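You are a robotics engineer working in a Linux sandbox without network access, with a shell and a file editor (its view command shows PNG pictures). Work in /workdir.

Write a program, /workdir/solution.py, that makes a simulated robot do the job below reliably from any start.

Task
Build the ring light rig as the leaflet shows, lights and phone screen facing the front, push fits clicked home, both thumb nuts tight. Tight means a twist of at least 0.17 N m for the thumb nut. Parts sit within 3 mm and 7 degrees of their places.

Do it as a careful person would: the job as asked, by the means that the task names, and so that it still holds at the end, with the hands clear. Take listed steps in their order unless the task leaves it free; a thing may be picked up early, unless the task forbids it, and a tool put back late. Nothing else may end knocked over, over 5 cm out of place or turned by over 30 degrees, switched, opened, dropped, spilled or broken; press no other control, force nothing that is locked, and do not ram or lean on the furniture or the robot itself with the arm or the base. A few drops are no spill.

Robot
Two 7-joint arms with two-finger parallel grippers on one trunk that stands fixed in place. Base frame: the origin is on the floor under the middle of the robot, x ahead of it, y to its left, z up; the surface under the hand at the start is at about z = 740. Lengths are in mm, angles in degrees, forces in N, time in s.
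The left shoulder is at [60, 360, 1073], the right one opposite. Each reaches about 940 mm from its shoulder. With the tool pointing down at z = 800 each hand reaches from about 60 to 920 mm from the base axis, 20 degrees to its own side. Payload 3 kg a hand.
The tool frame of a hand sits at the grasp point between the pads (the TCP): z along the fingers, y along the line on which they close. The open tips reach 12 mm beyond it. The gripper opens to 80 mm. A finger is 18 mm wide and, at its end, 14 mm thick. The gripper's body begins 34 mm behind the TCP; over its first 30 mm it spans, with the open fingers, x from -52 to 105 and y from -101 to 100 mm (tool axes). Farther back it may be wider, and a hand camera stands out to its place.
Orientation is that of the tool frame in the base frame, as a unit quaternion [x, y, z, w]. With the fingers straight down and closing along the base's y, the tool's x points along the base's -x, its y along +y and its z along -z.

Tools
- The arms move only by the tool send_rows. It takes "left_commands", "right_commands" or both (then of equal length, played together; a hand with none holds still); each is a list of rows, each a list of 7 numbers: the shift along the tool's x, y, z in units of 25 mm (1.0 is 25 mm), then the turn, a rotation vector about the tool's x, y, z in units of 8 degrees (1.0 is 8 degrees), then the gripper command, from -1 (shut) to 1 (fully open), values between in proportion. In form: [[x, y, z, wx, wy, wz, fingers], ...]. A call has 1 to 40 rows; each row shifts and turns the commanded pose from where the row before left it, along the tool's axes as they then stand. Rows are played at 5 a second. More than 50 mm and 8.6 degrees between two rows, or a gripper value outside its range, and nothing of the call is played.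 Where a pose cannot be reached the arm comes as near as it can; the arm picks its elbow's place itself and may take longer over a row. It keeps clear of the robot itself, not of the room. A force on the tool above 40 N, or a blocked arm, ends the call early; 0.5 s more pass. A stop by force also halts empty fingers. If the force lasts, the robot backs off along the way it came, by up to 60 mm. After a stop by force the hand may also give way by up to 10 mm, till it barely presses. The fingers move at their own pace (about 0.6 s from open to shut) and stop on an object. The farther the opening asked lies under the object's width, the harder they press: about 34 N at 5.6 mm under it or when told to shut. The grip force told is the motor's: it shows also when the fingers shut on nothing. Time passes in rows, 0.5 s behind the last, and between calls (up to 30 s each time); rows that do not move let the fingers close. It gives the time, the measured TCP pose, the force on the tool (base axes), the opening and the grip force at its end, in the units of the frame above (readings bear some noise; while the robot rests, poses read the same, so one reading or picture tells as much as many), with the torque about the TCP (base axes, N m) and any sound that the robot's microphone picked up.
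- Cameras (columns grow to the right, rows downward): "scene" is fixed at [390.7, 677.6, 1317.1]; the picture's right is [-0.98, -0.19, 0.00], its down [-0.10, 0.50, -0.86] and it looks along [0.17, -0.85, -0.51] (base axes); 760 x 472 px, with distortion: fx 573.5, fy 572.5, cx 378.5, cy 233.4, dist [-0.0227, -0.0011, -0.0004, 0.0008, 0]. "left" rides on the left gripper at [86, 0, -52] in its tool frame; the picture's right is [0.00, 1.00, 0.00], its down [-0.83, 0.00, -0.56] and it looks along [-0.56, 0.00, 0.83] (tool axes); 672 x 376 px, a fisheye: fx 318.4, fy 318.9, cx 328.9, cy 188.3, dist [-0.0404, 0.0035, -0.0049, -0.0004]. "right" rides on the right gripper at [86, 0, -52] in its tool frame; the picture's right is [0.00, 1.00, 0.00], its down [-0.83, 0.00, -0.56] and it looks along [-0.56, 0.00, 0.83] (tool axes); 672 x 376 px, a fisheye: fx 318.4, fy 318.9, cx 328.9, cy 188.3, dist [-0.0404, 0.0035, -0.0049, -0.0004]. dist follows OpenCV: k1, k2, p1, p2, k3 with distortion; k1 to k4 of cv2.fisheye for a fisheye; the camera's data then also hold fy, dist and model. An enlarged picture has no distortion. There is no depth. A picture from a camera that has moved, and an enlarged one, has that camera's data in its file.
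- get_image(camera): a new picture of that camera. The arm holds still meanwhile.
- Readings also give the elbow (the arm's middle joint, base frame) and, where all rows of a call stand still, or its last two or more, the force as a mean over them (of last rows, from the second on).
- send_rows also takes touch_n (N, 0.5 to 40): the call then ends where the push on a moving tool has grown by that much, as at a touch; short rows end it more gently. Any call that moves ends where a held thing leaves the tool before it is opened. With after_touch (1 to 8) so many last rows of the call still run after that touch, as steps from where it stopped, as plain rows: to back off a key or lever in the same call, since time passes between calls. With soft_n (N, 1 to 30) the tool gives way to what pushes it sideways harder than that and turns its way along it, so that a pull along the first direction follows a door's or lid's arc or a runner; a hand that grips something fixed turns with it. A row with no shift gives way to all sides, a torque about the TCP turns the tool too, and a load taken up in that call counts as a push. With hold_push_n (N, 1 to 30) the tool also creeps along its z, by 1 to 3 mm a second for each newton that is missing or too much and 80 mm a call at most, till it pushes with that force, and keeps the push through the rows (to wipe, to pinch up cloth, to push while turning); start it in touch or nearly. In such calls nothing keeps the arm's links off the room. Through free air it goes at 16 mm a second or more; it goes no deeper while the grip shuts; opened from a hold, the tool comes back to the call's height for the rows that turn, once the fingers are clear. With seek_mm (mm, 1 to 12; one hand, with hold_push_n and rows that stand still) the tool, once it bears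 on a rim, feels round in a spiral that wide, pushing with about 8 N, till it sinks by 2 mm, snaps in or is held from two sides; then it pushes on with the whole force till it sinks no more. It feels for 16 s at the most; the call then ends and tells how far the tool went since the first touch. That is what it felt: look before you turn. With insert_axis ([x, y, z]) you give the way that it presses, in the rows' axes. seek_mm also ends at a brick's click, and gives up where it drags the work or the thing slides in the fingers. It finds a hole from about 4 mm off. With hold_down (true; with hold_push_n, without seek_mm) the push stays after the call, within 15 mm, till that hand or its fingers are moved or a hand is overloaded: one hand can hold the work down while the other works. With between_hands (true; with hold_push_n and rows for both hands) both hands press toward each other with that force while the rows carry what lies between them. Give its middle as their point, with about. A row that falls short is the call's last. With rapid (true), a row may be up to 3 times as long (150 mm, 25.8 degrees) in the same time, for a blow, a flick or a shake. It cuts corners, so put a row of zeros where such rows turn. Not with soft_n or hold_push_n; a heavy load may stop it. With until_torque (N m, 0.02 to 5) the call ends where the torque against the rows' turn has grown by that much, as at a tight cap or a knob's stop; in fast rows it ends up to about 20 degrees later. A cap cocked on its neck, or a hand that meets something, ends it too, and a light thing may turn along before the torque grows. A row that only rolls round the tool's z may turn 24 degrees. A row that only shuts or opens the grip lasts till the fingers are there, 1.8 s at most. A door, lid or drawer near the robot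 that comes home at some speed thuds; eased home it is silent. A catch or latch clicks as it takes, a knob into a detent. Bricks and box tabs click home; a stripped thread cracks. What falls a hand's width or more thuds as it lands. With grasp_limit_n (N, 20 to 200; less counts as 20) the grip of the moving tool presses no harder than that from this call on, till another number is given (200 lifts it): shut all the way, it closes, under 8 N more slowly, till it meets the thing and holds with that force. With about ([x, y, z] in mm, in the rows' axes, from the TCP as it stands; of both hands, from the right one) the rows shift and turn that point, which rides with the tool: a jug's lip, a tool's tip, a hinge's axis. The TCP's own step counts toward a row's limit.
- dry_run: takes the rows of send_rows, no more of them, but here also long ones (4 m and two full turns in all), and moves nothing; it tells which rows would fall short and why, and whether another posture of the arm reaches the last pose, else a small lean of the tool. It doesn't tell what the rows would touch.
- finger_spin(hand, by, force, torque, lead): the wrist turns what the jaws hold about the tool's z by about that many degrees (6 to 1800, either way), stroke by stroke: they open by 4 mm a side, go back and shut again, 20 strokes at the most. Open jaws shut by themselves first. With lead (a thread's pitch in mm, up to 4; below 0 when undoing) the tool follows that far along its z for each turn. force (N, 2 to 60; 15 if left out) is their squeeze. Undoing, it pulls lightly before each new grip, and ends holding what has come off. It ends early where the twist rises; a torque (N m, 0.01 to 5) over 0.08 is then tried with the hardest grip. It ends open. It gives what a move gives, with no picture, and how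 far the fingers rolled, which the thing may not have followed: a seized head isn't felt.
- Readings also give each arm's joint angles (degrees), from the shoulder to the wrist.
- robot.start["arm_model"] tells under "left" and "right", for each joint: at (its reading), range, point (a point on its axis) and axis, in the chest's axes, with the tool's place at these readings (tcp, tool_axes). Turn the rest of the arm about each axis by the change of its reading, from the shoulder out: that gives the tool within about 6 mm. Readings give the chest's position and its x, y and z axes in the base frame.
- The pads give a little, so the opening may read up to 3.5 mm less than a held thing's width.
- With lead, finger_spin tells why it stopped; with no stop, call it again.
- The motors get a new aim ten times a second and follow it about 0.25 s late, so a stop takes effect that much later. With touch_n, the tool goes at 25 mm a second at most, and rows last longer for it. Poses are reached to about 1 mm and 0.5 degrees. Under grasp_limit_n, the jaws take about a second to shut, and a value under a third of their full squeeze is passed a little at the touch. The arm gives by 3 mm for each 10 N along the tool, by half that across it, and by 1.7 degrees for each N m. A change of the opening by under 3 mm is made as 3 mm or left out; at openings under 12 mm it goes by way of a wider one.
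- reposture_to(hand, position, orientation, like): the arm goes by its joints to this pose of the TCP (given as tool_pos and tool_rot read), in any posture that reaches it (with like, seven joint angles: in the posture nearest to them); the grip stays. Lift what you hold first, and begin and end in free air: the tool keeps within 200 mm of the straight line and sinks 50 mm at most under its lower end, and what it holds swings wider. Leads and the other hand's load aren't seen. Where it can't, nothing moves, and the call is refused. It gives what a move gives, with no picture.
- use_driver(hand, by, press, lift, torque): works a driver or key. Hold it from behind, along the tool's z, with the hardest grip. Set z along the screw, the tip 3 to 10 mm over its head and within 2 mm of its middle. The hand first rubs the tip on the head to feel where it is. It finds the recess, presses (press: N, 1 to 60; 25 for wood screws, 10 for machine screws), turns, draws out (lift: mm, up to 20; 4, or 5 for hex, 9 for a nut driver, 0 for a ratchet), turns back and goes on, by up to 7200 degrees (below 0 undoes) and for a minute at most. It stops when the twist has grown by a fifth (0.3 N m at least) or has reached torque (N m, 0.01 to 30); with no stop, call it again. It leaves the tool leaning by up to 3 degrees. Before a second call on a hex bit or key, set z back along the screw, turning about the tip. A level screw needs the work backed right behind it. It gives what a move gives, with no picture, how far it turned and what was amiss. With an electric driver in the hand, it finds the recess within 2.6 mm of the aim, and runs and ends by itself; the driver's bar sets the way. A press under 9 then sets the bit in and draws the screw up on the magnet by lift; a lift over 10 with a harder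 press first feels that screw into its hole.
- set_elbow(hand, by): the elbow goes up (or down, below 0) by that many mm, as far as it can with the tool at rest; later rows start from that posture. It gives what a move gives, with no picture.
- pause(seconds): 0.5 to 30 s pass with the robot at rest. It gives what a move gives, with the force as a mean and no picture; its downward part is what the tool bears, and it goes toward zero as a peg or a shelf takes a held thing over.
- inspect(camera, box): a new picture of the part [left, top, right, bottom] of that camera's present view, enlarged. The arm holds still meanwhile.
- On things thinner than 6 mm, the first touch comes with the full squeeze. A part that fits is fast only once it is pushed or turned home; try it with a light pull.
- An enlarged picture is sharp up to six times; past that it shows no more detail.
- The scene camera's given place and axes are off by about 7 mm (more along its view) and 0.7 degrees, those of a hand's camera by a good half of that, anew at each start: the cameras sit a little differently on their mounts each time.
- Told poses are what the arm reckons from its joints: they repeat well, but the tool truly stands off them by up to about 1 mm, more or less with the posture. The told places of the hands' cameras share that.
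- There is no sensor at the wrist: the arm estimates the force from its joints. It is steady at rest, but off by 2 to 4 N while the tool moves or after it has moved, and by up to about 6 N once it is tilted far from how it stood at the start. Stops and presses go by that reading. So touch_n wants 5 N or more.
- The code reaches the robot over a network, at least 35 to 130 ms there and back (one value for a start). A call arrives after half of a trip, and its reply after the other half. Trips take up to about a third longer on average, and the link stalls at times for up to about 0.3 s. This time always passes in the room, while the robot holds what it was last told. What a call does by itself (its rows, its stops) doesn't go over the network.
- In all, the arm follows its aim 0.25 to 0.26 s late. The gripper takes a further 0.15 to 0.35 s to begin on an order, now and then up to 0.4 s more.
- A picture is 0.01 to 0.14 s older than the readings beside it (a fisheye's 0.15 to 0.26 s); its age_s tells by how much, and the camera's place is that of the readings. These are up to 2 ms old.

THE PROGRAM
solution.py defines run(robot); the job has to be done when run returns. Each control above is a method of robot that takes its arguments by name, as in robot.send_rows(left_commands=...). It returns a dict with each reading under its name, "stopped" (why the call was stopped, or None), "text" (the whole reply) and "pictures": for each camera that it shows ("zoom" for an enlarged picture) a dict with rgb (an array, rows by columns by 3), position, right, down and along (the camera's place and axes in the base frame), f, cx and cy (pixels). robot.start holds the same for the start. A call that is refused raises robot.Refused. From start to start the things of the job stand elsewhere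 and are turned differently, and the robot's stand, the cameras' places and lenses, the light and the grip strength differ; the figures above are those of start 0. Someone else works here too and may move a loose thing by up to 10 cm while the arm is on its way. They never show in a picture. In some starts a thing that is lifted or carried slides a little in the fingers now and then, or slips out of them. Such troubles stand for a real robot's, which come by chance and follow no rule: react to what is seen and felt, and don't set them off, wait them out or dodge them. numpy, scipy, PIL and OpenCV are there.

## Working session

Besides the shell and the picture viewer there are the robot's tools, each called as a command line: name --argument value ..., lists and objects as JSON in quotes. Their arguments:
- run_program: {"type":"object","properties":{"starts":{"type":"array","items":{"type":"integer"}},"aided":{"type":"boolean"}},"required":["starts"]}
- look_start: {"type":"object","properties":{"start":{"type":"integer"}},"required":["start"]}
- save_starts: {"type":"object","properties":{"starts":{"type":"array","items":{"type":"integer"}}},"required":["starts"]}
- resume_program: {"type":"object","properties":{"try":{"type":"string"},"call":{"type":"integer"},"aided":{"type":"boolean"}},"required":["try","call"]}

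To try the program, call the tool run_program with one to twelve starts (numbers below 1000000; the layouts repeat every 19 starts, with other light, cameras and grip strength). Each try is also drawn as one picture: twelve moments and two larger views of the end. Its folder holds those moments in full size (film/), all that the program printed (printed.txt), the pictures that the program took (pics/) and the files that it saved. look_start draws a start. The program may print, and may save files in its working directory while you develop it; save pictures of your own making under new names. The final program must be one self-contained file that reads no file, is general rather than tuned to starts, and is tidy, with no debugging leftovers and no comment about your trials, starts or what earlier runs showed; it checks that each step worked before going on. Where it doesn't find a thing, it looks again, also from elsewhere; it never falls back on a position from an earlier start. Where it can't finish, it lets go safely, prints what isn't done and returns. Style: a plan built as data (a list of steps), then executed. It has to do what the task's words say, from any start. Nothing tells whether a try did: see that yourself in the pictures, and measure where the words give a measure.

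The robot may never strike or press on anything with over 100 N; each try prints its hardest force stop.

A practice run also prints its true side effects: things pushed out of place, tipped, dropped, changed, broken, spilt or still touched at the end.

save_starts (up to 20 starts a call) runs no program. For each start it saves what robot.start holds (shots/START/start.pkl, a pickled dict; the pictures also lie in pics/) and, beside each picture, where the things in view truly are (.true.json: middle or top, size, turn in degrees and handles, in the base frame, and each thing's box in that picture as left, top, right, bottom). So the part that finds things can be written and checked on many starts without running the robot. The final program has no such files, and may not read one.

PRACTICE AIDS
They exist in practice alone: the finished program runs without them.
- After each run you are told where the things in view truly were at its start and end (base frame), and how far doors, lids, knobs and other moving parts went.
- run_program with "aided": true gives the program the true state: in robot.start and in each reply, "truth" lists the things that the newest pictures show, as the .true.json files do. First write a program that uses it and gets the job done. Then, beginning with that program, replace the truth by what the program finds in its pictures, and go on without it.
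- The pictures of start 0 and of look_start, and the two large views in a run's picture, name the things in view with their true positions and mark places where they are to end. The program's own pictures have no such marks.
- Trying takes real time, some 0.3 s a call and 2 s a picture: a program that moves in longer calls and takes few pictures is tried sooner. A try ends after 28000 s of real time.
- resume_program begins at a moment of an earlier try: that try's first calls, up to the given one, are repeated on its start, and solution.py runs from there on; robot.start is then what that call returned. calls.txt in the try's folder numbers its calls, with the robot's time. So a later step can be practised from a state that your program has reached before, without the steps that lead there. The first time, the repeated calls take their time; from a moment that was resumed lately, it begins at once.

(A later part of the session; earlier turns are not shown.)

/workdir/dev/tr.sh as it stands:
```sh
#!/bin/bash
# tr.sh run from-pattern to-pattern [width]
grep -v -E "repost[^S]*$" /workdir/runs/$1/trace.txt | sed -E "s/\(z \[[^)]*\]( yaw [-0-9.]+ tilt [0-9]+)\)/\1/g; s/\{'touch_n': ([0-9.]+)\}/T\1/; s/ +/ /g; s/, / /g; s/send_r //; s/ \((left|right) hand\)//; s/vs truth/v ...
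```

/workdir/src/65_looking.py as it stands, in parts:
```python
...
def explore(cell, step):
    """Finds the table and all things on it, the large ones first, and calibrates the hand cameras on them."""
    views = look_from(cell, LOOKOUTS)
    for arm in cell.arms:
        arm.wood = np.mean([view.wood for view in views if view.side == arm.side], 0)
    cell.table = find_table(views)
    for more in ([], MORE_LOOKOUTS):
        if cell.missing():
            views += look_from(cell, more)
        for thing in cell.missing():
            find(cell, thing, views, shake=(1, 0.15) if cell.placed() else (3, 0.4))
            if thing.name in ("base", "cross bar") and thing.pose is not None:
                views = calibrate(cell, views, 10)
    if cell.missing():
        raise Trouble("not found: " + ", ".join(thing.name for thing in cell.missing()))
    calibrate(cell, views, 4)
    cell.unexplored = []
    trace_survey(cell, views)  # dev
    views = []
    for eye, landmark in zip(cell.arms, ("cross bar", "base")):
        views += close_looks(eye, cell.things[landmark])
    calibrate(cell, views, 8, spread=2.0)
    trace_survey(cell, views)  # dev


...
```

View /tmp/a.png

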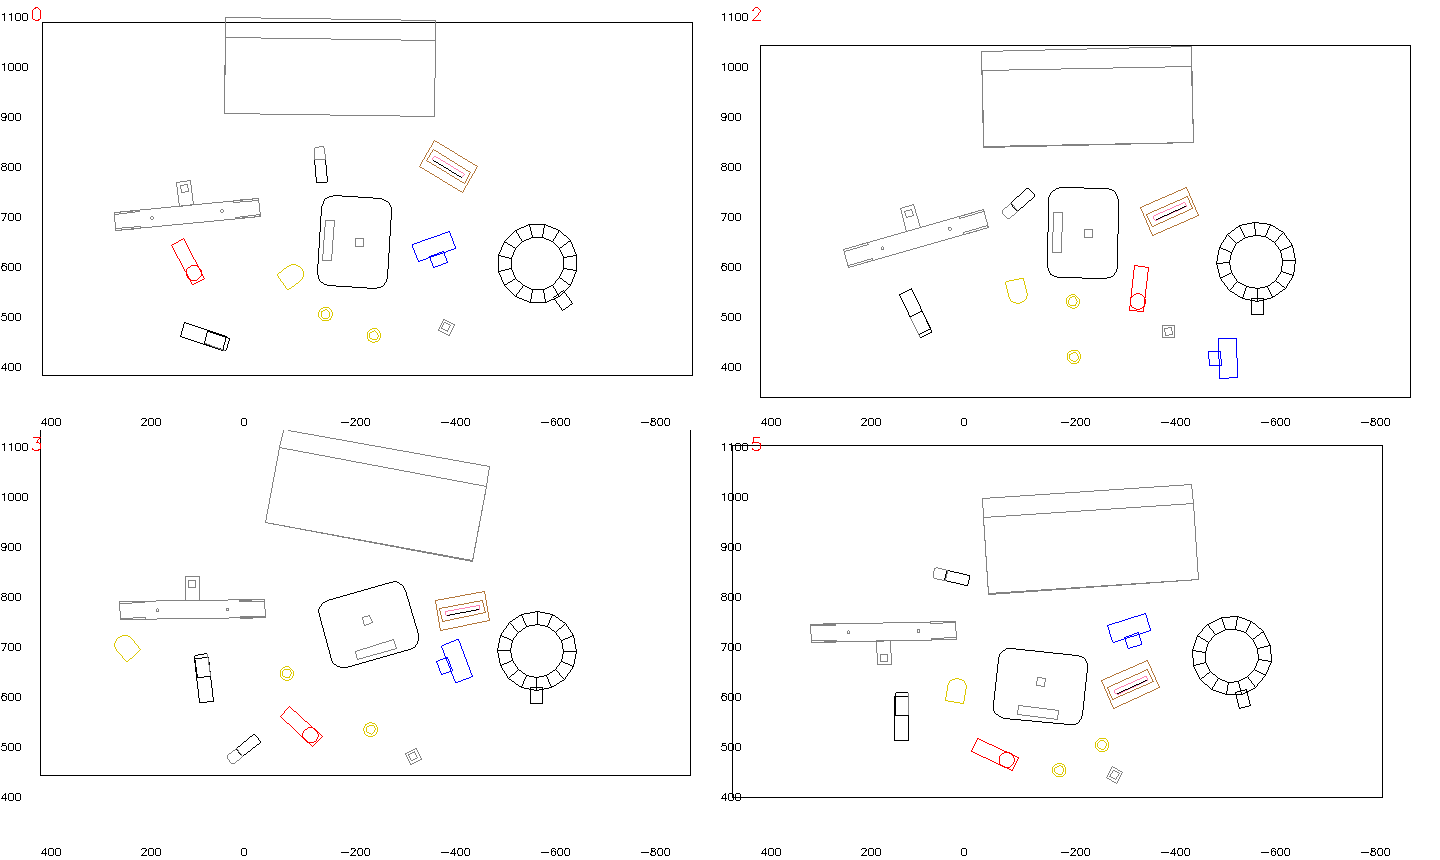

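```bash
cd /workdir && for s in 0 2; do dev/tr.sh 024_start$s "step 3" "step 4" 250 | grep -E "touch|T14|lowered|pushed|fit" | sed -E 's/cross bar/bar/g; s/ STOP.*//; s/yaw (-?[0-9]+).0 tilt/y\1 t/g' | cut -c1-190; done; dev/tr.sh 024_start0 "^.33[4-9]" "^.339" 200 | sed -E "s/\{[^}]*\}//"; grep -h -c "pushed" runs/024_start*/trace.txt; grep -h -E "=====|pushed" runs/024_start[35]/trace.txt | cut -c1-60 | sed -E 's/\[[0-9]+ t[0-9]+\]//; s/ +/ /g; s/\(cpu.*//' | tr '\n' ' '
```

```text
[104] #10 fit [0.62 0.67] [0.63 0.67]: bar [480.1 252.9 929.7] vs [-0.9 -0.1 -0.3] y-105 t 1; column [504.6 248.7 822.7] vs [-0.4 -0.3 0.7] y-15 t 0
[112] #11 fit [0.63 0.7 ] [0.63 0.66]: bar [481.3 255.1 905.9] vs [-0.7 0.1 -0.1] y-105 t 0; column [504.9 248.3 822.5] vs [-0.1 -0.7 0.5] y-15 t 0
[117] l 35 T8.0 -> [513.7 276.0 898.3] F[-1.4 -1.4 1.2] M[0.21 -0.09 -0.04] w35.7/34
[117] lowered [-0.1 0.4 32.2 0. 0.3 -0.3]
[118] l 23 T14 -> [512.9 276.6 896.5] F[-1.8 -1.9 -2.6] M[0.31 -0.16 -0.04] w35.7/34
[118] pushed [-0.4 -0.5 30.5 -0.1 -0. -0.1]
[124] #12 fit [0.61 0.69] [0.61 0.65]: bar [482.5 253.7 909.8] vs [-0.5 -0.3 -0.2] y-105 t 0; column [505. 248.2 822.4] vs [ 0. -0.8 0.4] y-15 t 0
[132] #13 fit [0.62 0.7 ] [0.62 0.66]: bar [482. 254.9 905.9] vs [-1. -0.1 -0.1] y-105 t 0; column [505. 248.3 822.6] vs [-0. -0.7 0.6] y-15 t 0
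[139] l 35 T8.0 -> [513.2 274.7 898.4] F[-1.5 0.2 1.1] M[0.05 -0.09 -0.07] w35.7/34
[139] lowered [ 0.6 -0.7 32.2 0.2 0.2 -0.1]
[140] l 23 T14 -> [513.2 275.0 898.1] F[-2.0 -0.5 0.1] M[0.12 -0.25 0.0] w35.7/34
[140] pushed [ 0.4 -0.9 32. 0.2 -0.1 -0.2]
[146] #14 fit [0.6 0.69] [0.6 0.66]: bar [481.9 253.5 910.3] vs [-1.1 -0.5 0.3] y-105 t 0; column [505. 248.4 822.4] vs [-0. -0.6 0.4] y-15 t 0
[154] #15 fit [0.62 0.69] [0.62 0.65]: bar [481.7 254.6 906.4] vs [-1.3 -0.4 0.4] y-105 t 0; column [505. 248.3 822.6] vs [ 0. -0.7 0.6] y-15 t 0
[161] l 35 T8.0 -> [512.0 277.2 865.9] F[-1.1 -2.1 1.2] M[0.2 -0.26 0.12] w35.7/34
[161] lowered [-0. 0.2 -0.2 -0. 0.1 0. ]
[161] pushed [-0. 0.2 -0.2 -0. 0.1 0. ]
[168] #16 fit [0.57 0.56] [0.57 0.57]: bar [480.9 255.1 865.6] vs [-1.1 0.1 -0.4] y-105 t 0; column [504.5 248.6 822.5] vs [-0.5 -0.4 0.5] y-15 t 0
[104] #10 fit [0.62 0.59] [0.62 0.62]: bar [465.7 247. 929.2] vs [-1.3 1. 0.2] y-120 t 0; column [488.1 234.2 822.3] vs [-0.9 -0.8 0.3] y-30 t 0
[110] #11 fit [0.54 0.61] [0.54 0.62]: bar [466.8 246.7 905.9] vs [-1.2 0.7 -0.1] y-120 t 0; column [487.9 234.5 822.5] vs [-1.1 -0.5 0.5] y-30 t 0
[113] l 35 T8.0 -> [502.5 258.4 897.6] F[-1.3 0.5 0.6] M[0.03 0.02 0.01] w35.5/38
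[113] lowered [ 0. -0.1 31.3 0.1 -0.2 0.2]
[114] l 23 T14 -> [502.6 258.5 897.4] F[0.1 0.5 0.1] M[0.0 0.15 0.05] w35.5/38
[114] pushed [-0.1 -0.3 31.3 -0. -0.5 -0.2]
[120] #12 fit [0.56 0.58] [0.56 0.61]: bar [467.3 246.4 909.6] vs [-1.7 0.4 -0.4] y-119 t 0; column [488. 234.4 822.4] vs [-1. -0.6 0.4] y-30 t 0
[128] #13 fit [0.55 0.6 ] [0.55 0.62]: bar [467. 245.7 905.6] vs [-1. 0.7 -0.4] y-119 t 0; column [487.9 234.6 822.4] vs [-1.1 -0.4 0.4] y-30 t 0
[135] l 35 T8.0 -> [502.8 257.5 898.2] F[-1.1 0.9 -0.5] M[-0.07 0.02 0.18] w35.5/39
[135] lowered [-0.2 -0.6 31.7 -0.1 -0.1 -0.3]
[136] l 22 T14 -> [502.8 257.8 897.7] F[0.0 0.5 -0.3] M[-0.07 0.01 0.21] w35.5/39
[136] pushed [-0.3 -0.8 31.4 0.1 -0.6 -0.5]
[142] #14 fit [0.56 0.58] [0.57 0.61]: bar [466.7 246. 909.8] vs [-1.3 1. -0.2] y-120 t 0; column [488. 234.5 822.4] vs [-1. -0.5 0.4] y-30 t 0
[148] #15 fit [0.55 0.6 ] [0.55 0.61]: bar [466.8 246.5 905.9] vs [-1.2 0.5 -0.1] y-120 t 0; column [487.9 234.5 822.4] vs [-1.1 -0.5 0.4] y-30 t 0
[155] l 35 T8.0 -> [502.8 258.7 866.3] F[-0.9 -1.0 0.3] M[0.03 -0.07 0.01] w35.5/38
[155] lowered [ 0.7 0.9 0. -0.1 -0.2 -0. ]
[155] pushed [ 0.7 0.9 0. -0.1 -0.2 -0. ]
[162] #16 fit [0.57 0.58] [0.57 0.59]: bar [467.1 247.3 865.4] vs [-0.9 1.3 -0.6] y-120 t 0; column [487.8 235.1 822.5] vs [-1.2 0.1 0.5] y-30 t 0
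[334] l finger  -> [521.6 316.3 889.4] F[1.2 -1.1 -1.4] M[0.27 0.09 -0.03] w39.6/0
[335] l 4 -> [522.6 315.8 888.9] F[-0.3 -0.2 -1.3] M[0.01 -0.06 -0.09] w39.6/0
[336] l finger  -> [522.1 316.0 888.9] F[-0.3 -1.2 -0.4] M[0.17 -0.16 -0.13] w40.7/0
[337] l 4 -> [522.0 316.2 888.7] F[0.3 0.0 0.7] M[0.02 -0.04 -0.07] w40.7/0
[338] l finger  -> [524.8 312.7 888.9] F[1.5 -2.6 -0.5] M[0.45 0.1 0.0] w41.2/0
[338] REFUSED send_rows row 1 steps farther than a row can; nothing moved  from [[-2.0 4.9 7.7 143.8 -1.8 31.4 -102.4] [16.3 46.2 22.4 76.0 31.9 62.3 -103.6]]
[338] PRINT first thumb nut: the robot refused: row 1 steps farther than a row can; nothing moved
[340] l 1 -> [521.4 315.9 948.2] F[0.9 -1.4 -1.7] M[0.26 0.14 -0.14] w41.2/0
[345] #29 fit [0.65 0.46] [0.65 0.54]: first thumb nut [525.2 315.3 876.7] vs [-0.8 -0.7 0.7] yaw -69.0 tilt 0; cross bar [481.2 255.3 866. ] vs [-0.8 -0.7 0. ] yaw -107.0 tilt 0
[345] first thumb nut sits [-0.4 0.2 0.1 -0.1 -0.1 0. ]
[346] l 14 T8.0 -> [525.3 315.3 912.5] F[-0.6 0.2 0.0] M[0.08 -0.15 0.16] w41.2/0
[348] l 1 T8.0 -> [525.6 315.4 914.0] F[-0.1 0.0 -1.2] M[0.02 -0.09 -0.05] w41.2/0
[350] l 4 T8.0 -> [524.7 315.1 888.9] F[-0.2 -1.4 -0.6] M[0.14 -0.16 0.03] w41.2/0
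[352] l 1 T8.0 -> [525.2 315.4 889.2] F[-1.6 -2.1 -0.6] M[0.21 -0.19 -0.09] w41.2/0
[354] l 1 -> [525.1 315.2 888.9] F[-1.3 -2.6 -1.0] M[0.26 -0.15 -0.04] w41.2/0
[355] l finger  -> [525.0 315.6 888.9] F[-0.3 -2.9 0.8] M[0.38 -0.15 0.08] w39.6/0 STOP the twist at the wrist rose to the torque asked for
[356] l 1 -> [525.0 315.6 889.0] F[-0.3 -2.9 0.8] M[0.37 -0.15 0.1] w39.6/0
[357] l 9 -> [521.6 315.6 948.4] F[0.3 -1.5 -2.9] M[0.26 -0.05 -0.09] w39.6/0
[362] #30 fit [0.65 0.48] [0.65 0.55]: first thumb nut [524.3 315.3 876.6] vs [-0.7 -0.7 0.6] yaw -72.0 tilt 0; cross bar [481.1 255. 866. ] vs [-0.9 -1. -0. ] yaw -107.0 tilt 0
[362] first thumb nut sits [-0.2 0.1 0.1 -0.1 -0.2 -0. ]
[362] ===== step 7 second thumb nut (cpu 198)
[362] route left 1.0 grasp [ 0. 0. 21.] [ 0. -0. -1.] w25
[367] l 1 -> [469.3 -267.5 831.3] F[1.0 1.1 -1.3] M[-0.15 0.16 -0.12] w39.6/0
[369] #31 locate: second thumb nut [ 470.4 -266.6 748. ] vs [-0.6 0.4 0. ] yaw 29.0 tilt 0
[370] l 4 T8.0 -> [470.8 -265.9 760.7] F[-1.0 -0.5 -0.3] M[0.02 -0.19 0.08] w39.6/0
[371] l 1 -> [470.8 -265.9 760.7] F[-0.7 -0.5 -0.6] M[0.04 -0.16 0.1] w25.5/34
[372] l 4 -> [470.4 -266.1 800.7] F[1.0 -1.4 -1.9] M[0.22 0.03 -0.1] w25.5/34
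[380] #32 fit [0.64 0.48] [0.65 0.55]: second thumb nut [483.9 181.3 919.5] vs [-1.1 0.3 0.5] yaw 83.0 tilt 0; cross bar [481.6 256.2 865.6] vs [-0.4 0.2 -0.4] yaw -107.0 tilt 0
[380] second thumb nut off [ 0.4 1.1 43.4 0. 0.1 0. ]
[381] l 4 T8.0 -> [484.6 181.5 907.6] F[-0.2 -0.9 -0.8] M[0.02 -0.16 0.12] w25.5/34
[383] l 1 T8.0 -> [485.8 181.9 907.6] F[-0.6 -1.3 -1.0] M[0.08 -0.14 0.11] w25.5/34
[388] #33 fit [0.64 0.49] [0.64 0.6 ]: second thumb nut [485. 182.4 895.1] vs [-1. 0.4 0.1] yaw 83.0 tilt 0; cross bar [481.4 256.3 865.5] vs [-0.6 0.3 -0.5] yaw -107.0 tilt 0
[388] second thumb nut off [-0.7 -0.2 19. -0.1 -0.4 0. ]
[389] l 1 T8.0 -> [484.3 182.7 904.4] F[-0.1 -1.7 -1.7] M[0.12 -0.08 -0.02] w25.5/34
[391] l 1 T8.0 -> [484.9 181.4 903.7] F[0.1 -0.6 -1.7] M[0.03 -0.06 0.07] w25.5/34
[393] l 21 T8.0 -> [485.5 180.9 893.0] F[0.9 -0.6 -0.1] M[0.05 0.01 0.0] w24.4/34 STOP row 11: touch
[393] lowered [-0.9 0.9 4.3 0. 0.3 0. ]
[393] pushed [-0.9 0.9 4.3 0. 0.3 0. ]
[394] l 1 -> [485.1 182.0 893.0] F[0.4 -0.4 -0.2] M[-0.02 -0.04 0.02] w37.4/0
[395] l 5 -> [484.7 181.7 953.3] F[0.8 -2.3 -1.0] M[0.22 0.04 -0.14] w37.4/0
[397] l 1 -> [484.7 182.0 947.6] F[1.0 -2.7 -1.4] M[0.26 0.04 0.04] w41.4/0
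[403] #34 fit [0.65 0.5 ] [0.64 0.59]: second thumb nut [484.7 181.2 880.5] vs [-1.3 0.2 0.5] yaw 73.0 tilt 2; cross bar [481.1 255.5 865.9] vs [-0.9 0.5 -0.1] yaw -106.0 tilt 2
[403] second thumb nut sits [-0. -0.1 6.1 -0.1 0.3 -0. ]
[404] l 14 T8.0 -> [484.4 180.9 917.4] F[-0.4 -2.3 -0.3] M[0.27 -0.09 0.01] w41.4/0
[406] l 4 T8.0 -> [484.2 180.5 891.9] F[-0.1 -2.6 -0.1] M[0.27 -0.14 0.14] w41.4/0
[408] l 1 T8.0 -> [484.4 180.6 892.4] F[0.1 -1.0 -1.4] M[0.15 -0.08 -0.02] w41.4/0
[410] l 1 -> [484.7 180.5 892.6] F[0.1 -0.6 -0.5] M[0.0 -0.18 0.05] w41.4/0
[411] l finger  -> [485.4 181.2 892.6] F[-0.4 -0.9 -0.6] M[0.0 -0.13 -0.11] w38.6/0
[412] l 4 -> [484.7 180.2 892.3] F[0.3 -1.9 0.4] M[0.27 -0.01 -0.01] w41.7/0
[413] l finger  -> [485.2 180.9 892.7] F[1.0 -0.1 -0.5] M[-0.01 0.11 -0.11] w39.8/0
[414] l 4 -> [484.9 180.3 891.5] F[0.4 -1.2 0.8] M[0.21 -0.04 -0.05] w39.8/0
[415] l finger  -> [485.0 180.6 892.0] F[0.5 -0.2 -1.5] M[0.03 -0.08 -0.01] w40.2/0
[416] l 4 -> [485.0 180.7 891.6] F[-1.4 -0.2 -1.7] M[0.09 -0.19 -0.01] w40.2/0
[417] l finger  -> [485.3 180.7 891.9] F[-0.5 -0.8 -2.1] M[0.01 -0.17 -0.17] w40.5/0
[418] l 4 -> [484.3 181.0 890.9] F[-0.6 0.4 -2.5] M[-0.06 -0.12 -0.11] w40.5/0
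[419] l finger  -> [484.8 181.1 891.4] F[-1.5 0.4 0.0] M[0.06 -0.22 -0.06] w41.2/0
[420] l 4 -> [484.5 180.7 891.0] F[0.2 -2.0 0.1] M[0.24 -0.02 0.03] w41.2/0
[421] l finger  -> [485.7 181.1 891.1] F[0.3 -0.7 -0.7] M[0.07 -0.01 0.03] w41.4/0
[422] l 4 -> [484.3 181.2 891.2] F[0.4 -0.8 -3.2] M[0.15 -0.07 -0.06] w41.4/0
[423] l finger  -> [485.7 181.2 891.7] F[-1.4 -3.0 -2.2] M[0.39 -0.1 -0.11] w40.6/0
[424] l 4 -> [484.7 180.4 890.6] F[0.2 -2.7 -1.5] M[0.36 -0.08 -0.04] w40.6/0
[425] l finger  -> [485.3 180.5 890.8] F[0.0 -0.5 -1.7] M[0.08 0.02 -0.07] w40.5/0
[426] l 4 -> [484.1 180.4 890.6] F[-0.2 -1.2 -2.2] M[0.29 -0.22 0.01] w40.5/0
[427] l finger  -> [484.6 180.7 891.1] F[0.2 -1.1 -1.0] M[0.18 -0.14 -0.01] w41.2/0
[428] l 4 -> [484.7 180.1 890.1] F[-0.3 -0.2 -2.6] M[0.17 -0.09 -0.07] w41.2/0
[429] l finger  -> [485.1 180.6 889.8] F[-0.8 -0.5 0.7] M[0.05 -0.15 -0.01] w41.4/0
[430] l 4 -> [484.7 180.5 890.4] F[0.9 -1.0 -0.6] M[0.16 0.02 -0.13] w41.4/0
[431] l finger  -> [486.4 181.2 891.5] F[-1.1 -1.1 -1.9] M[0.1 -0.28 -0.17] w39.6/0
[432] l 4 -> [484.8 180.6 889.4] F[-0.4 -2.7 0.3] M[0.37 -0.07 0.01] w39.6/0
[433] l finger  -> [486.7 180.7 890.2] F[0.5 -1.0 0.4] M[0.09 0.0 -0.06] w40.0/0
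[434] l 4 -> [484.8 180.3 890.1] F[-0.2 -2.0 -0.7] M[0.37 -0.09 -0.08] w40.0/0
[435] l finger  -> [485.8 181.4 891.3] F[-1.5 0.1 -0.6] M[-0.04 -0.23 -0.1] w40.9/0
[436] l 4 -> [484.8 180.7 889.2] F[-1.6 -0.8 -1.4] M[0.27 -0.2 -0.07] w40.9/0
[437] l finger  -> [486.3 180.4 889.6] F[-0.6 0.9 0.3] M[-0.04 -0.18 -0.08] w41.2/0
[438] l 4 -> [485.0 180.6 889.4] F[-0.8 -0.9 0.4] M[0.14 -0.09 0.06] w41.2/0
[439] l finger  -> [487.0 180.6 890.4] F[-0.1 -1.0 -2.0] M[0.16 -0.13 -0.02] w40.6/0
[440] l 4 -> [484.9 181.5 888.4] F[1.9 0.2 -1.0] M[0.07 0.13 0.01] w40.6/0
[441] l finger  -> [485.7 180.6 889.6] F[-0.3 -1.1 -2.1] M[0.16 -0.09 -0.15] w40.6/0
[442] l 4 -> [484.6 181.1 888.5] F[-0.2 -2.4 -1.3] M[0.27 -0.12 -0.02] w40.6/0
[443] l finger  -> [485.8 180.8 889.0] F[-0.9 -2.3 -1.2] M[0.34 -0.21 -0.02] w40.5/0
[444] l 4 -> [483.8 180.4 888.4] F[-1.6 0.7 -0.3] M[0.05 -0.14 -0.23] w40.5/0
[445] l finger  -> [485.4 180.4 888.3] F[0.0 -2.0 -1.5] M[0.22 0.0 -0.05] w41.2/0
[446] l 4 -> [484.0 180.9 888.5] F[0.5 0.7 -2.0] M[-0.03 0.0 -0.05] w41.2/0
[447] l finger  -> [485.5 180.8 888.7] F[1.0 -0.9 -1.8] M[0.16 0.09 -0.1] w41.4/0
[448] l 4 -> [484.8 180.9 888.2] F[-0.2 -1.4 0.1] M[0.26 -0.11 -0.1] w41.4/0
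[449] l finger  -> [485.4 180.7 888.9] F[0.8 -1.3 -2.4] M[0.13 -0.01 -0.09] w40.6/0
[450] l 4 -> [484.8 180.8 887.6] F[0.1 -1.0 -0.6] M[0.16 -0.12 -0.07] w40.6/0
[451] l finger  -> [484.7 180.6 887.2] F[-0.6 -0.7 -1.8] M[0.11 -0.15 -0.09] w40.6/0
[452] l 4 -> [484.6 180.5 887.9] F[0.9 -0.8 -0.4] M[0.11 0.03 0.03] w40.6/0
[453] l finger  -> [485.1 180.7 887.4] F[-1.3 -1.7 -1.4] M[0.26 -0.18 -0.12] w41.3/0
[454] l 4 -> [484.8 180.7 887.8] F[-1.3 -2.0 -2.5] M[0.29 -0.08 -0.13] w41.3/0
[455] l finger  -> [485.4 180.4 888.2] F[-0.9 -0.6 -2.5] M[0.11 -0.11 -0.09] w41.3/0
[456] l 4 -> [484.8 180.8 887.3] F[-0.4 -1.9 0.6] M[0.27 -0.05 -0.01] w41.3/0
[457] l finger  -> [486.5 180.8 887.7] F[-1.0 -1.4 -1.6] M[0.2 -0.14 -0.06] w39.6/0
[458] l 4 -> [484.9 181.2 887.6] F[1.1 1.0 -1.8] M[-0.07 0.03 -0.05] w39.6/0
[459] l finger  -> [486.5 180.8 888.6] F[-0.6 -2.5 -0.8] M[0.24 -0.1 -0.01] w40.5/0
[460] l 4 -> [485.1 180.8 887.1] F[1.9 -1.9 -1.4] M[0.24 0.1 0.01] w40.5/0
[461] l finger  -> [486.3 181.0 887.5] F[-0.2 -2.0 -0.4] M[0.23 -0.14 -0.02] w40.5/0
[462] l 4 -> [484.5 180.9 886.5] F[0.6 0.4 -2.0] M[0.2 0.0 -0.02] w40.5/0
[463] l finger  -> [486.6 180.7 887.2] F[-2.0 -2.1 -0.6] M[0.23 -0.32 0.07] w40.5/0
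[464] l 4 -> [484.8 181.0 887.0] F[-1.4 0.2 -0.8] M[0.13 -0.11 -0.11] w40.5/0
[465] l finger  -> [484.7 181.6 889.3] F[-2.0 0.2 -1.0] M[0.1 -0.3 0.01] w40.5/0 STOP the twist at the wrist rose to the torque asked for
[466] l 1 -> [484.7 181.6 889.3] F[-2.0 0.2 -1.0] M[0.09 -0.3 0.02] w40.5/0
[467] l 6 -> [485.0 181.4 947.7] F[-1.1 -1.1 -3.0] M[0.08 -0.12 -0.1] w40.5/0
[472] #35 fit [0.63 0.49] [0.63 0.58]: second thumb nut [484.2 180. 873.9] vs [-0.8 -0. -0.1] yaw 73.0 tilt 2; cross bar [481.8 254.2 865.9] vs [-1.2 0.2 -0.1] yaw -107.0 tilt 2
[472] second thumb nut sits [-0.1 -0.1 0. -0.1 0.2 0. ]
[472] ===== step 8 microphone (cpu 213)
[472] route right 5.6 grasp [ 0. -9. 43.] [ 0. 1. -0.] w22
[474] r 1 -> [817.9 -160.3 830.0] F[-0.3 -0.6 -0.3] M[0.05 -0.23 0.19] w37.9/0
[476] #36 locate: microphone [ 810.2 -161.1 750.8] vs [-0.8 -1.1 -0.2] yaw -176.0 tilt 90
[477] r 4 T8.0 -> [817.2 -161.0 759.7] F[-0.7 -0.9 -0.3] M[0.13 -0.24 0.02] w37.9/0
[478] r 1 -> [817.4 -161.5 759.9] F[-0.7 -0.6 0.2] M[0.04 -0.18 0.09] w20.9/34
[479] r 5 -> [817.6 -161.3 799.5] F[-0.6 -0.2 -0.9] M[-0.06 -0.15 -0.11] w20.9/34
[488] #37 fit [0.67 0.43] [0.67 0.47]: microphone [541.2 367.1 961.9] vs [-0.8 -0.9 0.9] yaw -165.0 tilt 0; microphone holder [533. 340. 881.9] vs [-1. -2. -0.1] yaw -107.0 tilt 2
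[488] microphone off [-3.5 1.9 53.5 -1. -2. -0. ]
[489] r 3 T8.0 -> [531.6 361.6 945.3] F[0.5 -1.2 0.0] M[-0.13 -0.1 0.07] w20.9/34
[491] r 1 T8.0 -> [532.8 360.9 945.2] F[0.4 -1.0 0.3] M[-0.01 -0.05 -0.03] w20.9/34
[496] #38 fit [0.61 0.4 ] [0.62 0.45]: microphone [540.6 362. 940.2] vs [-1.4 -1. 0.2] yaw -165.0 tilt 2; microphone holder [533.1 340. 881.9] vs [-0.9 -2. -0.1] yaw -107.0 tilt 2
[496] microphone off [ 0.6 0.4 32. 0.1 0.2 -0. ]
[497] r 1 T8.0 -> [533.0 361.8 942.3] F[0.4 -2.0 0.1] M[-0.1 -0.05 0.13] w20.9/34
[499] r 1 T8.0 -> [532.5 361.3 941.3] F[1.1 -1.8 -0.9] M[0.05 -0.16 0.09] w20.9/34
[501] r 29 T8.0 -> [533.0 363.8 908.7] F[2.2 0.0 1.8] M[-0.11 -0.34 0.16] w20.9/34 STOP row 26: touch
[501] lowered [-1.2 0.4 -4.7 -0. 0.2 0. ]
[502] r 25 T16 -> [532.4 366.2 903.8] F[2.1 -3.0 2.1] M[-0.06 -0.19 0.1] w21.0/34 STOP row 17: touch
[502] lowered [-3.1 0.6 -9.6 0.5 -0.5 0. ]
[503] r 31 T23 -> [532.5 367.2 902.1] F[1.2 -3.2 3.3] M[-0.4 -0.39 0.11] w21.1/34 HEARD snap STOP row 18: touch
[503] lowered [ -2.9 1. -11.3 0.5 -1.9 -0. ]
[503] pushed [ -2.9 1. -11.3 0.5 -1.9 -0. ]
[504] r 1 -> [532.4 367.1 902.2] F[1.2 -2.7 0.1] M[0.06 -0.32 0.19] w33.0/0
[505] r 5 -> [474.5 352.6 899.7] F[1.7 -2.1 -0.1] M[-0.28 -0.45 0.05] w33.0/0
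[510] #39 fit [0.52 0.4 ] [0.51 0.46]: microphone [537.7 366.3 904.2] vs [-0.3 -0.7 0.2] yaw -163.0 tilt 2; microphone holder [531.9 341.8 877.9] vs [-0.1 -1.2 -0.1] yaw -105.0 tilt 2
[510] microphone sits [ 0.6 -0.7 0.9 0.4 -1.2 -0. ]
[510] ===== step 9 foam windshield (cpu 220)
[510] route right 1.5 grasp [ 0. 0. 22.] [ 0. 0.7 -0.7] w38
[513] r 1 -> [618.0 -143.4 808.0] F[0.3 -1.0 0.3] M[-0.03 -0.24 -0.06] w54.0/0
[515] #40 locate: foam windshield [ 589.8 -104.2 758.8] vs [-0.2 -0.2 0.8] yaw 126.0 tilt 88
[516] r 4 T8.0 -> [588.8 -103.2 759.0] F[0.2 -0.8 0.7] M[0.0 -0.12 0.01] w54.0/0
[517] r 1 -> [588.9 -103.4 758.9] F[0.2 -0.7 1.1] M[-0.08 -0.12 0.02] w38.1/0
[518] r 1 -> [588.9 -103.4 758.9] F[0.3 -0.8 1.1] M[-0.07 -0.11 0.02] w34.3/0 STOP row 1: the held thing left the tool
[519] r 5 -> [588.8 -103.5 799.3] F[-1.1 -0.1 0.2] M[-0.01 -0.16 0.07] w34.3/1
[528] #41 fit [0.43 0.43] [0.51 0.64]: foam windshield [539.8 368.2 993. ] vs [-0.2 1.2 1. ] yaw -135.0 tilt 2; microphone [539.5 366.2 904.1] vs [-0.5 -0.8 0.1] yaw -163.0 tilt 0
[528] foam windshield off [-1.4 2.4 56.4 2.3 0.5 0. ]
[529] r 4 T8.0 -> [539.5 364.4 966.7] F[-0.1 -1.1 -0.9] M[0.18 -0.18 0.0] w34.3/1
[534] #42 fit [0.52 0.42] [0.53 0.7 ]: foam windshield [538.7 365.8 968.5] vs [-1.3 0.8 0.5] yaw -135.0 tilt 0; microphone [539.2 366.4 904.1] vs [-0.8 -0.6 0.1] yaw -163.0 tilt 0
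[534] foam windshield off [ 0.1 -0.7 31.8 0.5 -0.1 -0. ]
[535] r 1 T8.0 -> [539.3 365.6 963.7] F[0.0 -0.9 -1.0] M[0.02 -0.4 0.22] w34.3/1
[537] r 1 T8.0 -> [540.7 365.3 962.7] F[0.4 -1.3 -0.4] M[0.01 -0.18 0.08] w34.3/1
[539] r 16 T8.0 -> [540.7 365.1 939.7] F[1.0 0.3 0.4] M[0.02 -0.16 0.11] w34.3/1
[544] #43 fit [0.13 0.43] [0.18 0.75]: foam windshield [541.5 367.6 940.8] vs [ 2.5 3.6 -11.2] yaw -136.0 tilt 14; microphone [542.1 366.3 902.4] vs [-0.9 -0.7 0.4] yaw -165.0 tilt 1
[544] #44 fit [0.3 0.43] [0.46 0.75]: foam windshield [539.9 365. 952.5] vs [0.9 1. 0.5] yaw -136.0 tilt 14; microphone [542.1 366.7 902.4] vs [-0.9 -0.3 0.4] yaw -165.0 tilt 1
[544] lowered [-0. 3.2 18.6 17. -0.1 0. ]
[545] r 3 -> [540.4 365.1 958.4] F[-0.5 -1.1 -1.9] M[0.09 -0.33 -0.02] w34.3/0
[550] #45 fit [0.61 0.41] [0.61 0.7 ]: foam windshield [537.7 363.8 966.9] vs [-0.3 -0.2 1.9] yaw -136.0 tilt 14; microphone [541.5 366.2 904. ] vs [-0.5 0.2 0. ] yaw -164.0 tilt 0
[550] foam windshield off [-0.6 1.5 31.1 14.9 -0.7 0. ]
[551] r 5 T8.0 -> [542.8 366.0 959.2] F[0.5 0.1 0.1] M[-0.17 -0.3 0.05] w34.4/1
[553] r 1 T8.0 -> [542.1 365.9 960.3] F[0.6 -0.3 0.5] M[-0.2 -0.1 0.11] w34.3/1
[558] #46 fit [0.67 0.42] [0.65 0.68]: foam windshield [539.3 363.8 964.3] vs [ 0.3 -0.2 0.3] yaw -137.0 tilt 8; microphone [541.9 366.2 903.5] vs [-0.1 0.2 -0.5] yaw -164.0 tilt 0
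[558] foam windshield off [-0.2 -0.8 28.4 7.1 0.7 0. ]
[558] PRINT foam windshield: the foam windshield has slid too far in the fingers
[563] l 1 -> [620.0 -114.9 907.5] F[-2.1 -2.6 1.5] M[0.43 -0.54 0.13] w52.5/0
[566] #47 handover [array([0.4]) array([0.64]) array([0.64]) array([0.65]) array([0.25])]: foam windshield [ 589. -183.7 884.1] vs [-1. 0.3 0.1] yaw -42.0 tilt 46
[566] PRINT foam windshield: the foam windshield has slid in the fingers
[570] r 4 T8.0 -> [530.2 -212.6 770.9] F[0.7 -0.5 0.2] M[0.0 -0.05 0.08] w34.4/1
[571] r 14 T8.0 -> [529.5 -212.9 752.3] F[-1.2 -1.0 2.5] M[0.0 -0.28 0.07] w34.3/1
[572] r 1 -> [529.6 -213.0 752.3] F[-2.6 -1.6 4.3] M[-0.14 -0.09 -0.04] w52.2/0
[573] r 6 -> [530.1 -212.6 811.0] F[0.2 -0.6 -0.2] M[0.17 -0.13 0.07] w52.2/0
[575] #48 locate: foam windshield [ 520.6 -217.5 763. ] vs [-1.4 -0.5 0. ] yaw -150.0 tilt 0
[575] route left 0.0 grasp [ 0. 0. 22.] [ 0. -0. -1.] w38
[578] l 1 -> [520.4 -217.5 831.7] F[-1.2 -0.9 -0.1] M[0.16 -0.26 -0.06] w52.5/0
[580] #49 locate: foam windshield [ 520.8 -217.4 763. ] vs [-1.2 -0.4 0. ] yaw -150.0 tilt 0
[581] l 4 T8.0 -> [520.8 -217.6 762.3] F[-0.7 -0.2 0.4] M[-0.01 -0.17 0.11] w52.5/0
[582] l 1 -> [520.8 -217.6 762.2] F[-0.6 -0.2 0.4] M[0.01 -0.16 0.11] w38.5/0
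[583] l 1 -> [520.8 -217.6 762.2] F[-0.6 -0.2 0.4] M[0.01 -0.17 0.11] w33.5/0 STOP row 1: the held thing left the tool
[584] l 4 -> [520.7 -217.2 802.4] F[-0.5 -0.4 -2.5] M[0.08 -0.14 0.0] w33.5/1
[593] #50 fit [0.5 0.49] [0.52 0.56]: foam windshield [541.2 367.9 990.8] vs [-1.8 1.9 -0.2] yaw -106.0 tilt 0; microphone [545.4 364.7 904. ] vs [-0.6 -0.3 0. ] yaw -166.0 tilt 0
[593] foam windshield off [ 4. -0.9 54.3 1. 1.4 0. ]
[594] l 3 T8.0 -> [546.1 363.5 968.8] F[-1.4 -1.1 0.0] M[0.24 -0.26 -0.12] w33.5/1
[596] l 1 T8.0 -> [546.2 362.8 968.0] F[-1.4 -1.2 -0.9] M[0.09 -0.23 -0.01] w33.5/1
[601] #51 fit [0.47 0.47] [0.49 0.6 ]: foam windshield [545.3 365.3 968.3] vs [-1.7 1.3 -0.7] yaw -108.0 tilt 2; microphone [545.3 365.1 903.7] vs [-0.7 0.1 -0.3] yaw -166.0 tilt 0
[601] foam windshield off [-0.3 -0.5 32. -1.4 -0. -0. ]
[602] l 1 T8.0 -> [546.3 363.3 964.9] F[-1.9 -0.7 -2.7] M[0.04 -0.38 0.02] w33.5/1
[604] l 16 T8.0 -> [545.0 363.9 941.7] F[-2.8 -0.3 1.2] M[0.32 -0.47 0.07] w33.7/2
[609] #52 fit [0.59 0.47] [0.57 0.61]: foam windshield [544.9 368.4 950.6] vs [-1.1 2.4 -1.4] yaw -102.0 tilt 0; microphone [545.2 366.6 901.8] vs [-0.8 0.6 -1.2] yaw -166.0 tilt 0
[609] lowered [ 0.3 -1. 16.4 -0.9 1.3 -0. ]
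[610] l 3 -> [544.2 361.7 958.2] F[-3.5 -2.4 -9.8] M[-0.08 -0.37 -0.13] w34.4/3
[615] #53 fit [0.54 0.47] [0.55 0.56]: foam windshield [543.8 363.9 962.8] vs [-1.2 1.9 -0.2] yaw -101.0 tilt 1; microphone [543.6 365.1 910.7] vs [-0.4 1.1 -1.3] yaw -165.0 tilt 4
[615] foam windshield off [-0.4 -0.5 19.6 2.2 -0.1 -0. ]
[616] l 2 T8.0 -> [544.9 361.9 974.4] F[0.6 -0.7 -4.0] M[0.19 -0.02 -0.05] w36.1/10
[618] l 1 T8.0 -> [544.0 360.7 973.2] F[-0.3 -0.1 -2.2] M[0.06 0.0 -0.04] w36.1/10
[623] #54 fit [0.65 0.48] [0.67 0.59]: foam windshield [542.7 360.8 977. ] vs [-1.3 0.8 0. ] yaw -100.0 tilt 2; microphone [544.8 366.8 903.7] vs [-1.2 -0.2 -0.3] yaw -166.0 tilt 0
[623] foam windshield off [-0.4 5.9 40.8 -1.7 1.1 0. ]
[624] l 2 T8.0 -> [545.9 366.2 960.6] F[-1.8 -0.4 -0.5] M[0.07 -0.27 0.17] w36.3/10
[626] l 1 T8.0 -> [546.2 367.5 960.6] F[-2.0 -1.2 -1.6] M[0.16 -0.36 0.09] w36.3/10
[631] #55 fit [0.67 0.48] [0.7 0.6]: foam windshield [545.1 367. 964.6] vs [-0.9 -0. 0.6] yaw -101.0 tilt 0; microphone [544.9 366.7 903.7] vs [-1.1 -0.3 -0.3] yaw -166.0 tilt 0
[631] foam windshield off [-0.2 0.2 28.4 0.9 0.1 -0. ]
[632] l 1 T8.0 -> [546.5 367.5 960.7] F[-2.7 -2.0 -1.9] M[0.34 -0.43 0.0] w36.3/10
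[634] l 1 T8.0 -> [546.8 366.1 960.7] F[-2.8 -2.5 -1.3] M[0.39 -0.35 0.09] w36.3/10
[636] l 16 T8.0 -> [548.1 366.6 952.5] F[-2.1 3.0 2.2] M[0.02 -0.34 0.1] w36.3/10 STOP row 9: touch
[641] #56 fit [0.64 0.48] [0.67 0.62]: foam windshield [546.9 366.5 956.3] vs [-1.1 0.5 0.3] yaw -101.0 tilt 1; microphone [546.8 367.1 901.6] vs [-1.2 0.1 -0.4] yaw -166.0 tilt 1
[641] lowered [-0.4 1.1 22.2 -2. -0.8 0. ]
[642] l 2 -> [547.2 366.0 968.0] F[-1.6 0.4 -2.6] M[0.08 -0.34 -0.11] w36.3/10
[647] #57 fit [0.67 0.47] [0.69 0.62]: foam windshield [545.9 365.9 971.5] vs [-1.1 -0.1 0.5] yaw -101.0 tilt 1; microphone [545.8 366.2 904. ] vs [-1.2 -0.8 0. ] yaw -166.0 tilt 0
[647] foam windshield off [-0.2 0.3 35. -0.2 -0.5 0. ]
[648] l 1 T8.0 -> [547.1 366.2 965.6] F[-0.4 0.2 -2.2] M[0.1 -0.12 0.11] w36.3/10
[650] l 1 T8.0 -> [547.0 366.2 964.3] F[-1.0 -0.6 -2.0] M[0.18 -0.26 0.1] w36.3/10
[655] #58 fit [0.67 0.47] [0.7 0.62]: foam windshield [545.8 366. 968.1] vs [-1.2 0. 0.1] yaw -101.0 tilt 0; microphone [545.7 366.3 903.9] vs [-1.3 -0.7 -0.1] yaw -166.0 tilt 0
[655] foam windshield off [-0.4 0.4 31.6 -0.1 -0. 0. ]
[656] l 1 T8.0 -> [546.8 367.2 961.3] F[-0.5 -2.1 0.1] M[0.32 -0.07 0.01] w36.3/10
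[658] l 1 T8.0 -> [546.5 368.2 960.9] F[-1.3 -1.8 -0.7] M[0.32 -0.2 0.04] w36.3/10
[660] l 1 T8.0 -> [545.5 368.1 961.1] F[-0.7 -0.8 -0.5] M[0.22 -0.09 0.11] w36.3/10
[662] l 16 T8.0 -> [545.6 368.1 937.0] F[-0.4 -1.6 0.5] M[0.29 -0.05 0.27] w36.3/10
[667] #59 fit [0.63 0.49] [0.68 0.67]: foam windshield [544.6 368. 940.5] vs [-1.4 -0. 0.5] yaw -101.0 tilt 0; microphone [544.8 367.1 903.7] vs [-1.2 0.1 0.7] yaw -165.0 tilt 0
[667] lowered [ 0.5 -0.6 4.3 0. 0.1 -0. ]
[668] l 1 -> [545.7 367.9 937.2] F[-0.1 -1.3 0.2] M[0.24 -0.01 0.18] w49.1/0
[669] l 5 -> [547.7 368.0 997.4] F[-1.1 -0.4 -1.3] M[0.19 -0.23 -0.08] w49.1/0
[674] #60 fit [0.15 0.5 ] [0.17 0.64]: foam windshield [549.2 367.5 952.9] vs [ 8.2 -1.5 -47.1] yaw -101.0 tilt 0; microphone [539.1 368.9 903.2] vs [-0.9 -0.1 -0.8] yaw -163.0 tilt 0
[674] #61 fit [0.16 0.5 ] [0.16 0.64]: foam windshield [549.2 367.7 953.1] vs [ 8.2 -1.3 -46.9] yaw -101.0 tilt 0; microphone [539.1 368.8 903.4] vs [-0.9 -0.2 -0.6] yaw -163.0 tilt 0
[674] foam windshield sits [-10.1 -1.2 17.2 0.6 -0.4 -0. ]
[674] PRINT foam windshield: the foam windshield is not on the microphone
[692] #62 survey table [ 390. -905.] mounts [array([-3.4 5.2 3.5 -0.3 -0.4 0. ]) array([ 2.5 3.3 -0.3 -0.4 -0.4 -0.1])]
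[692] base [-0.8 -1.3 -0. ] ; leaflet [ 1.5 0.2 -0.5] ; ring ligh [-0.8 -0.5 0. ] ; cross bar [-1.3 -0.6 -0.5] ; phone [-0.4 -0.6 0. ] ; microphon [-1.7 0. -0. ] ; phone cra [-0.6 -0.8 -0.2] ; fill li
[701] #63 survey table [ 390. -905.] mounts [array([-3.4 5.2 3.5 -0.3 -0.4 0. ]) array([ 2.5 3.3 -0.3 -0.4 -0.4 -0.1])]
[701] base [-0.8 -1.3 -0. ] ; leaflet [ 1.5 0.2 -0.5] ; ring ligh [-1.3 -0.9 0. ] ; cross bar [-1.3 -0.6 -0.5] ; phone [-0.9 -0.9 0. ] ; microphon [-1.7 0. -0. ] ; phone cra [-1. -1.3 -0.2] ; fill lig
[701] PRINT foam windshield: not found: foam windshield
[718] #64 survey table [ 390. -905.] mounts [array([-3.4 5.2 3.5 -0.3 -0.4 0. ]) array([ 2.5 3.3 -0.3 -0.4 -0.4 -0.1])]
[718] base [-0.8 -1.3 -0. ] ; leaflet [ 1.5 0.2 -0.5] ; ring ligh [-0.9 -0.3 0. ] ; cross bar [-1.3 -0.6 -0.5] ; phone [-0.5 -0.5 0. ] ; microphon [-1.7 0. -0. ] ; phone cra [-0.7 -0.7 -0.2] ; fill li
[727] #65 survey table [ 390. -905.] mounts [array([-3.4 5.2 3.5 -0.3 -0.4 0. ]) array([ 2.5 3.3 -0.3 -0.4 -0.4 -0.1])]
[727] base [-0.8 -1.3 -0. ] ; leaflet [ 1.5 0.2 -0.5] ; ring ligh [-1.3 -0.8 0. ] ; cross bar [-1.3 -0.6 -0.5] ; phone [-0.9 -0.8 0. ] ; microphon [-1.7 0. -0. ] ; phone cra [-1. -1.2 -0.2] ; fill lig
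[727] PRINT foam windshield: not found: foam windshield
[730] PRINT Not done: foam windshield ring light phone cradle phone
9
9
10
6
 ===== step 0 table   ===== step 1 base   ===== step 2 column   pushed [-0.6 1.2 -0. 0.6 -0.2 -0. ]  ===== step 3 cross bar   pushed [-0.6 0.3 -3.2 -0.3 -0.9 -0.4]  ===== step 4 microphone holder   pushed [-0.4 0.4 -2.9 -0.2 -0.7 0.1]  ===== step 5 fill light   pushed [ 1.3 -0.4 -7.1 0.3 0.1 -0.2]  ===== step 6 first thumb nut   pushed [-0. -1.4 -3.8 -0.2 -0.2 0. ]  ===== step 7 second thumb nut   pushed [ 2.1 1.9 2.3 0.3 -0.1 -0. ]  ===== step 8 microphone   pushed [ -2.5 3. -32.2 2.2 -2.9 0. ]  ===== step 9 foam windshield   ===== step 10 ring light   pushed [ 0.9 0.2 0.3 0. -0.1 -0.1]  ===== step 11 phone cradle   pushed [-0.2 0.1 3.9 0.1 -0.1 0.1]  ===== step 12 phone   pushed [ 0.1 -0.7 1.4 -0.1 -0. 0.1]  ===== step 0 table   ===== step 1 base   ===== step 2 column   pushed [ 1. 0.7 0.6 0.1 -0.3 -0.3]  ===== step 3 cross bar   pushed [ 0.1 -0.3 0.2 -0.1 -0.4 -0.3]  ===== step 4 microphone holder   pushed [ 0.4 -0. -2.1 0.3 -0.3 0. ]  ===== step 5 fill light   pushed [ 0.2 0.6 -5.6 -0. 0.3 -0. ]  ===== step 6 first thumb nut   pushed [-0.4 1.3 5.9 0.2 0. -0. ]  ===== step 7 second thumb nut   pushed [ 0.1 -0.9 3.4 -0.2 -0.1 0. ]  ===== step 8 microphone  
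```

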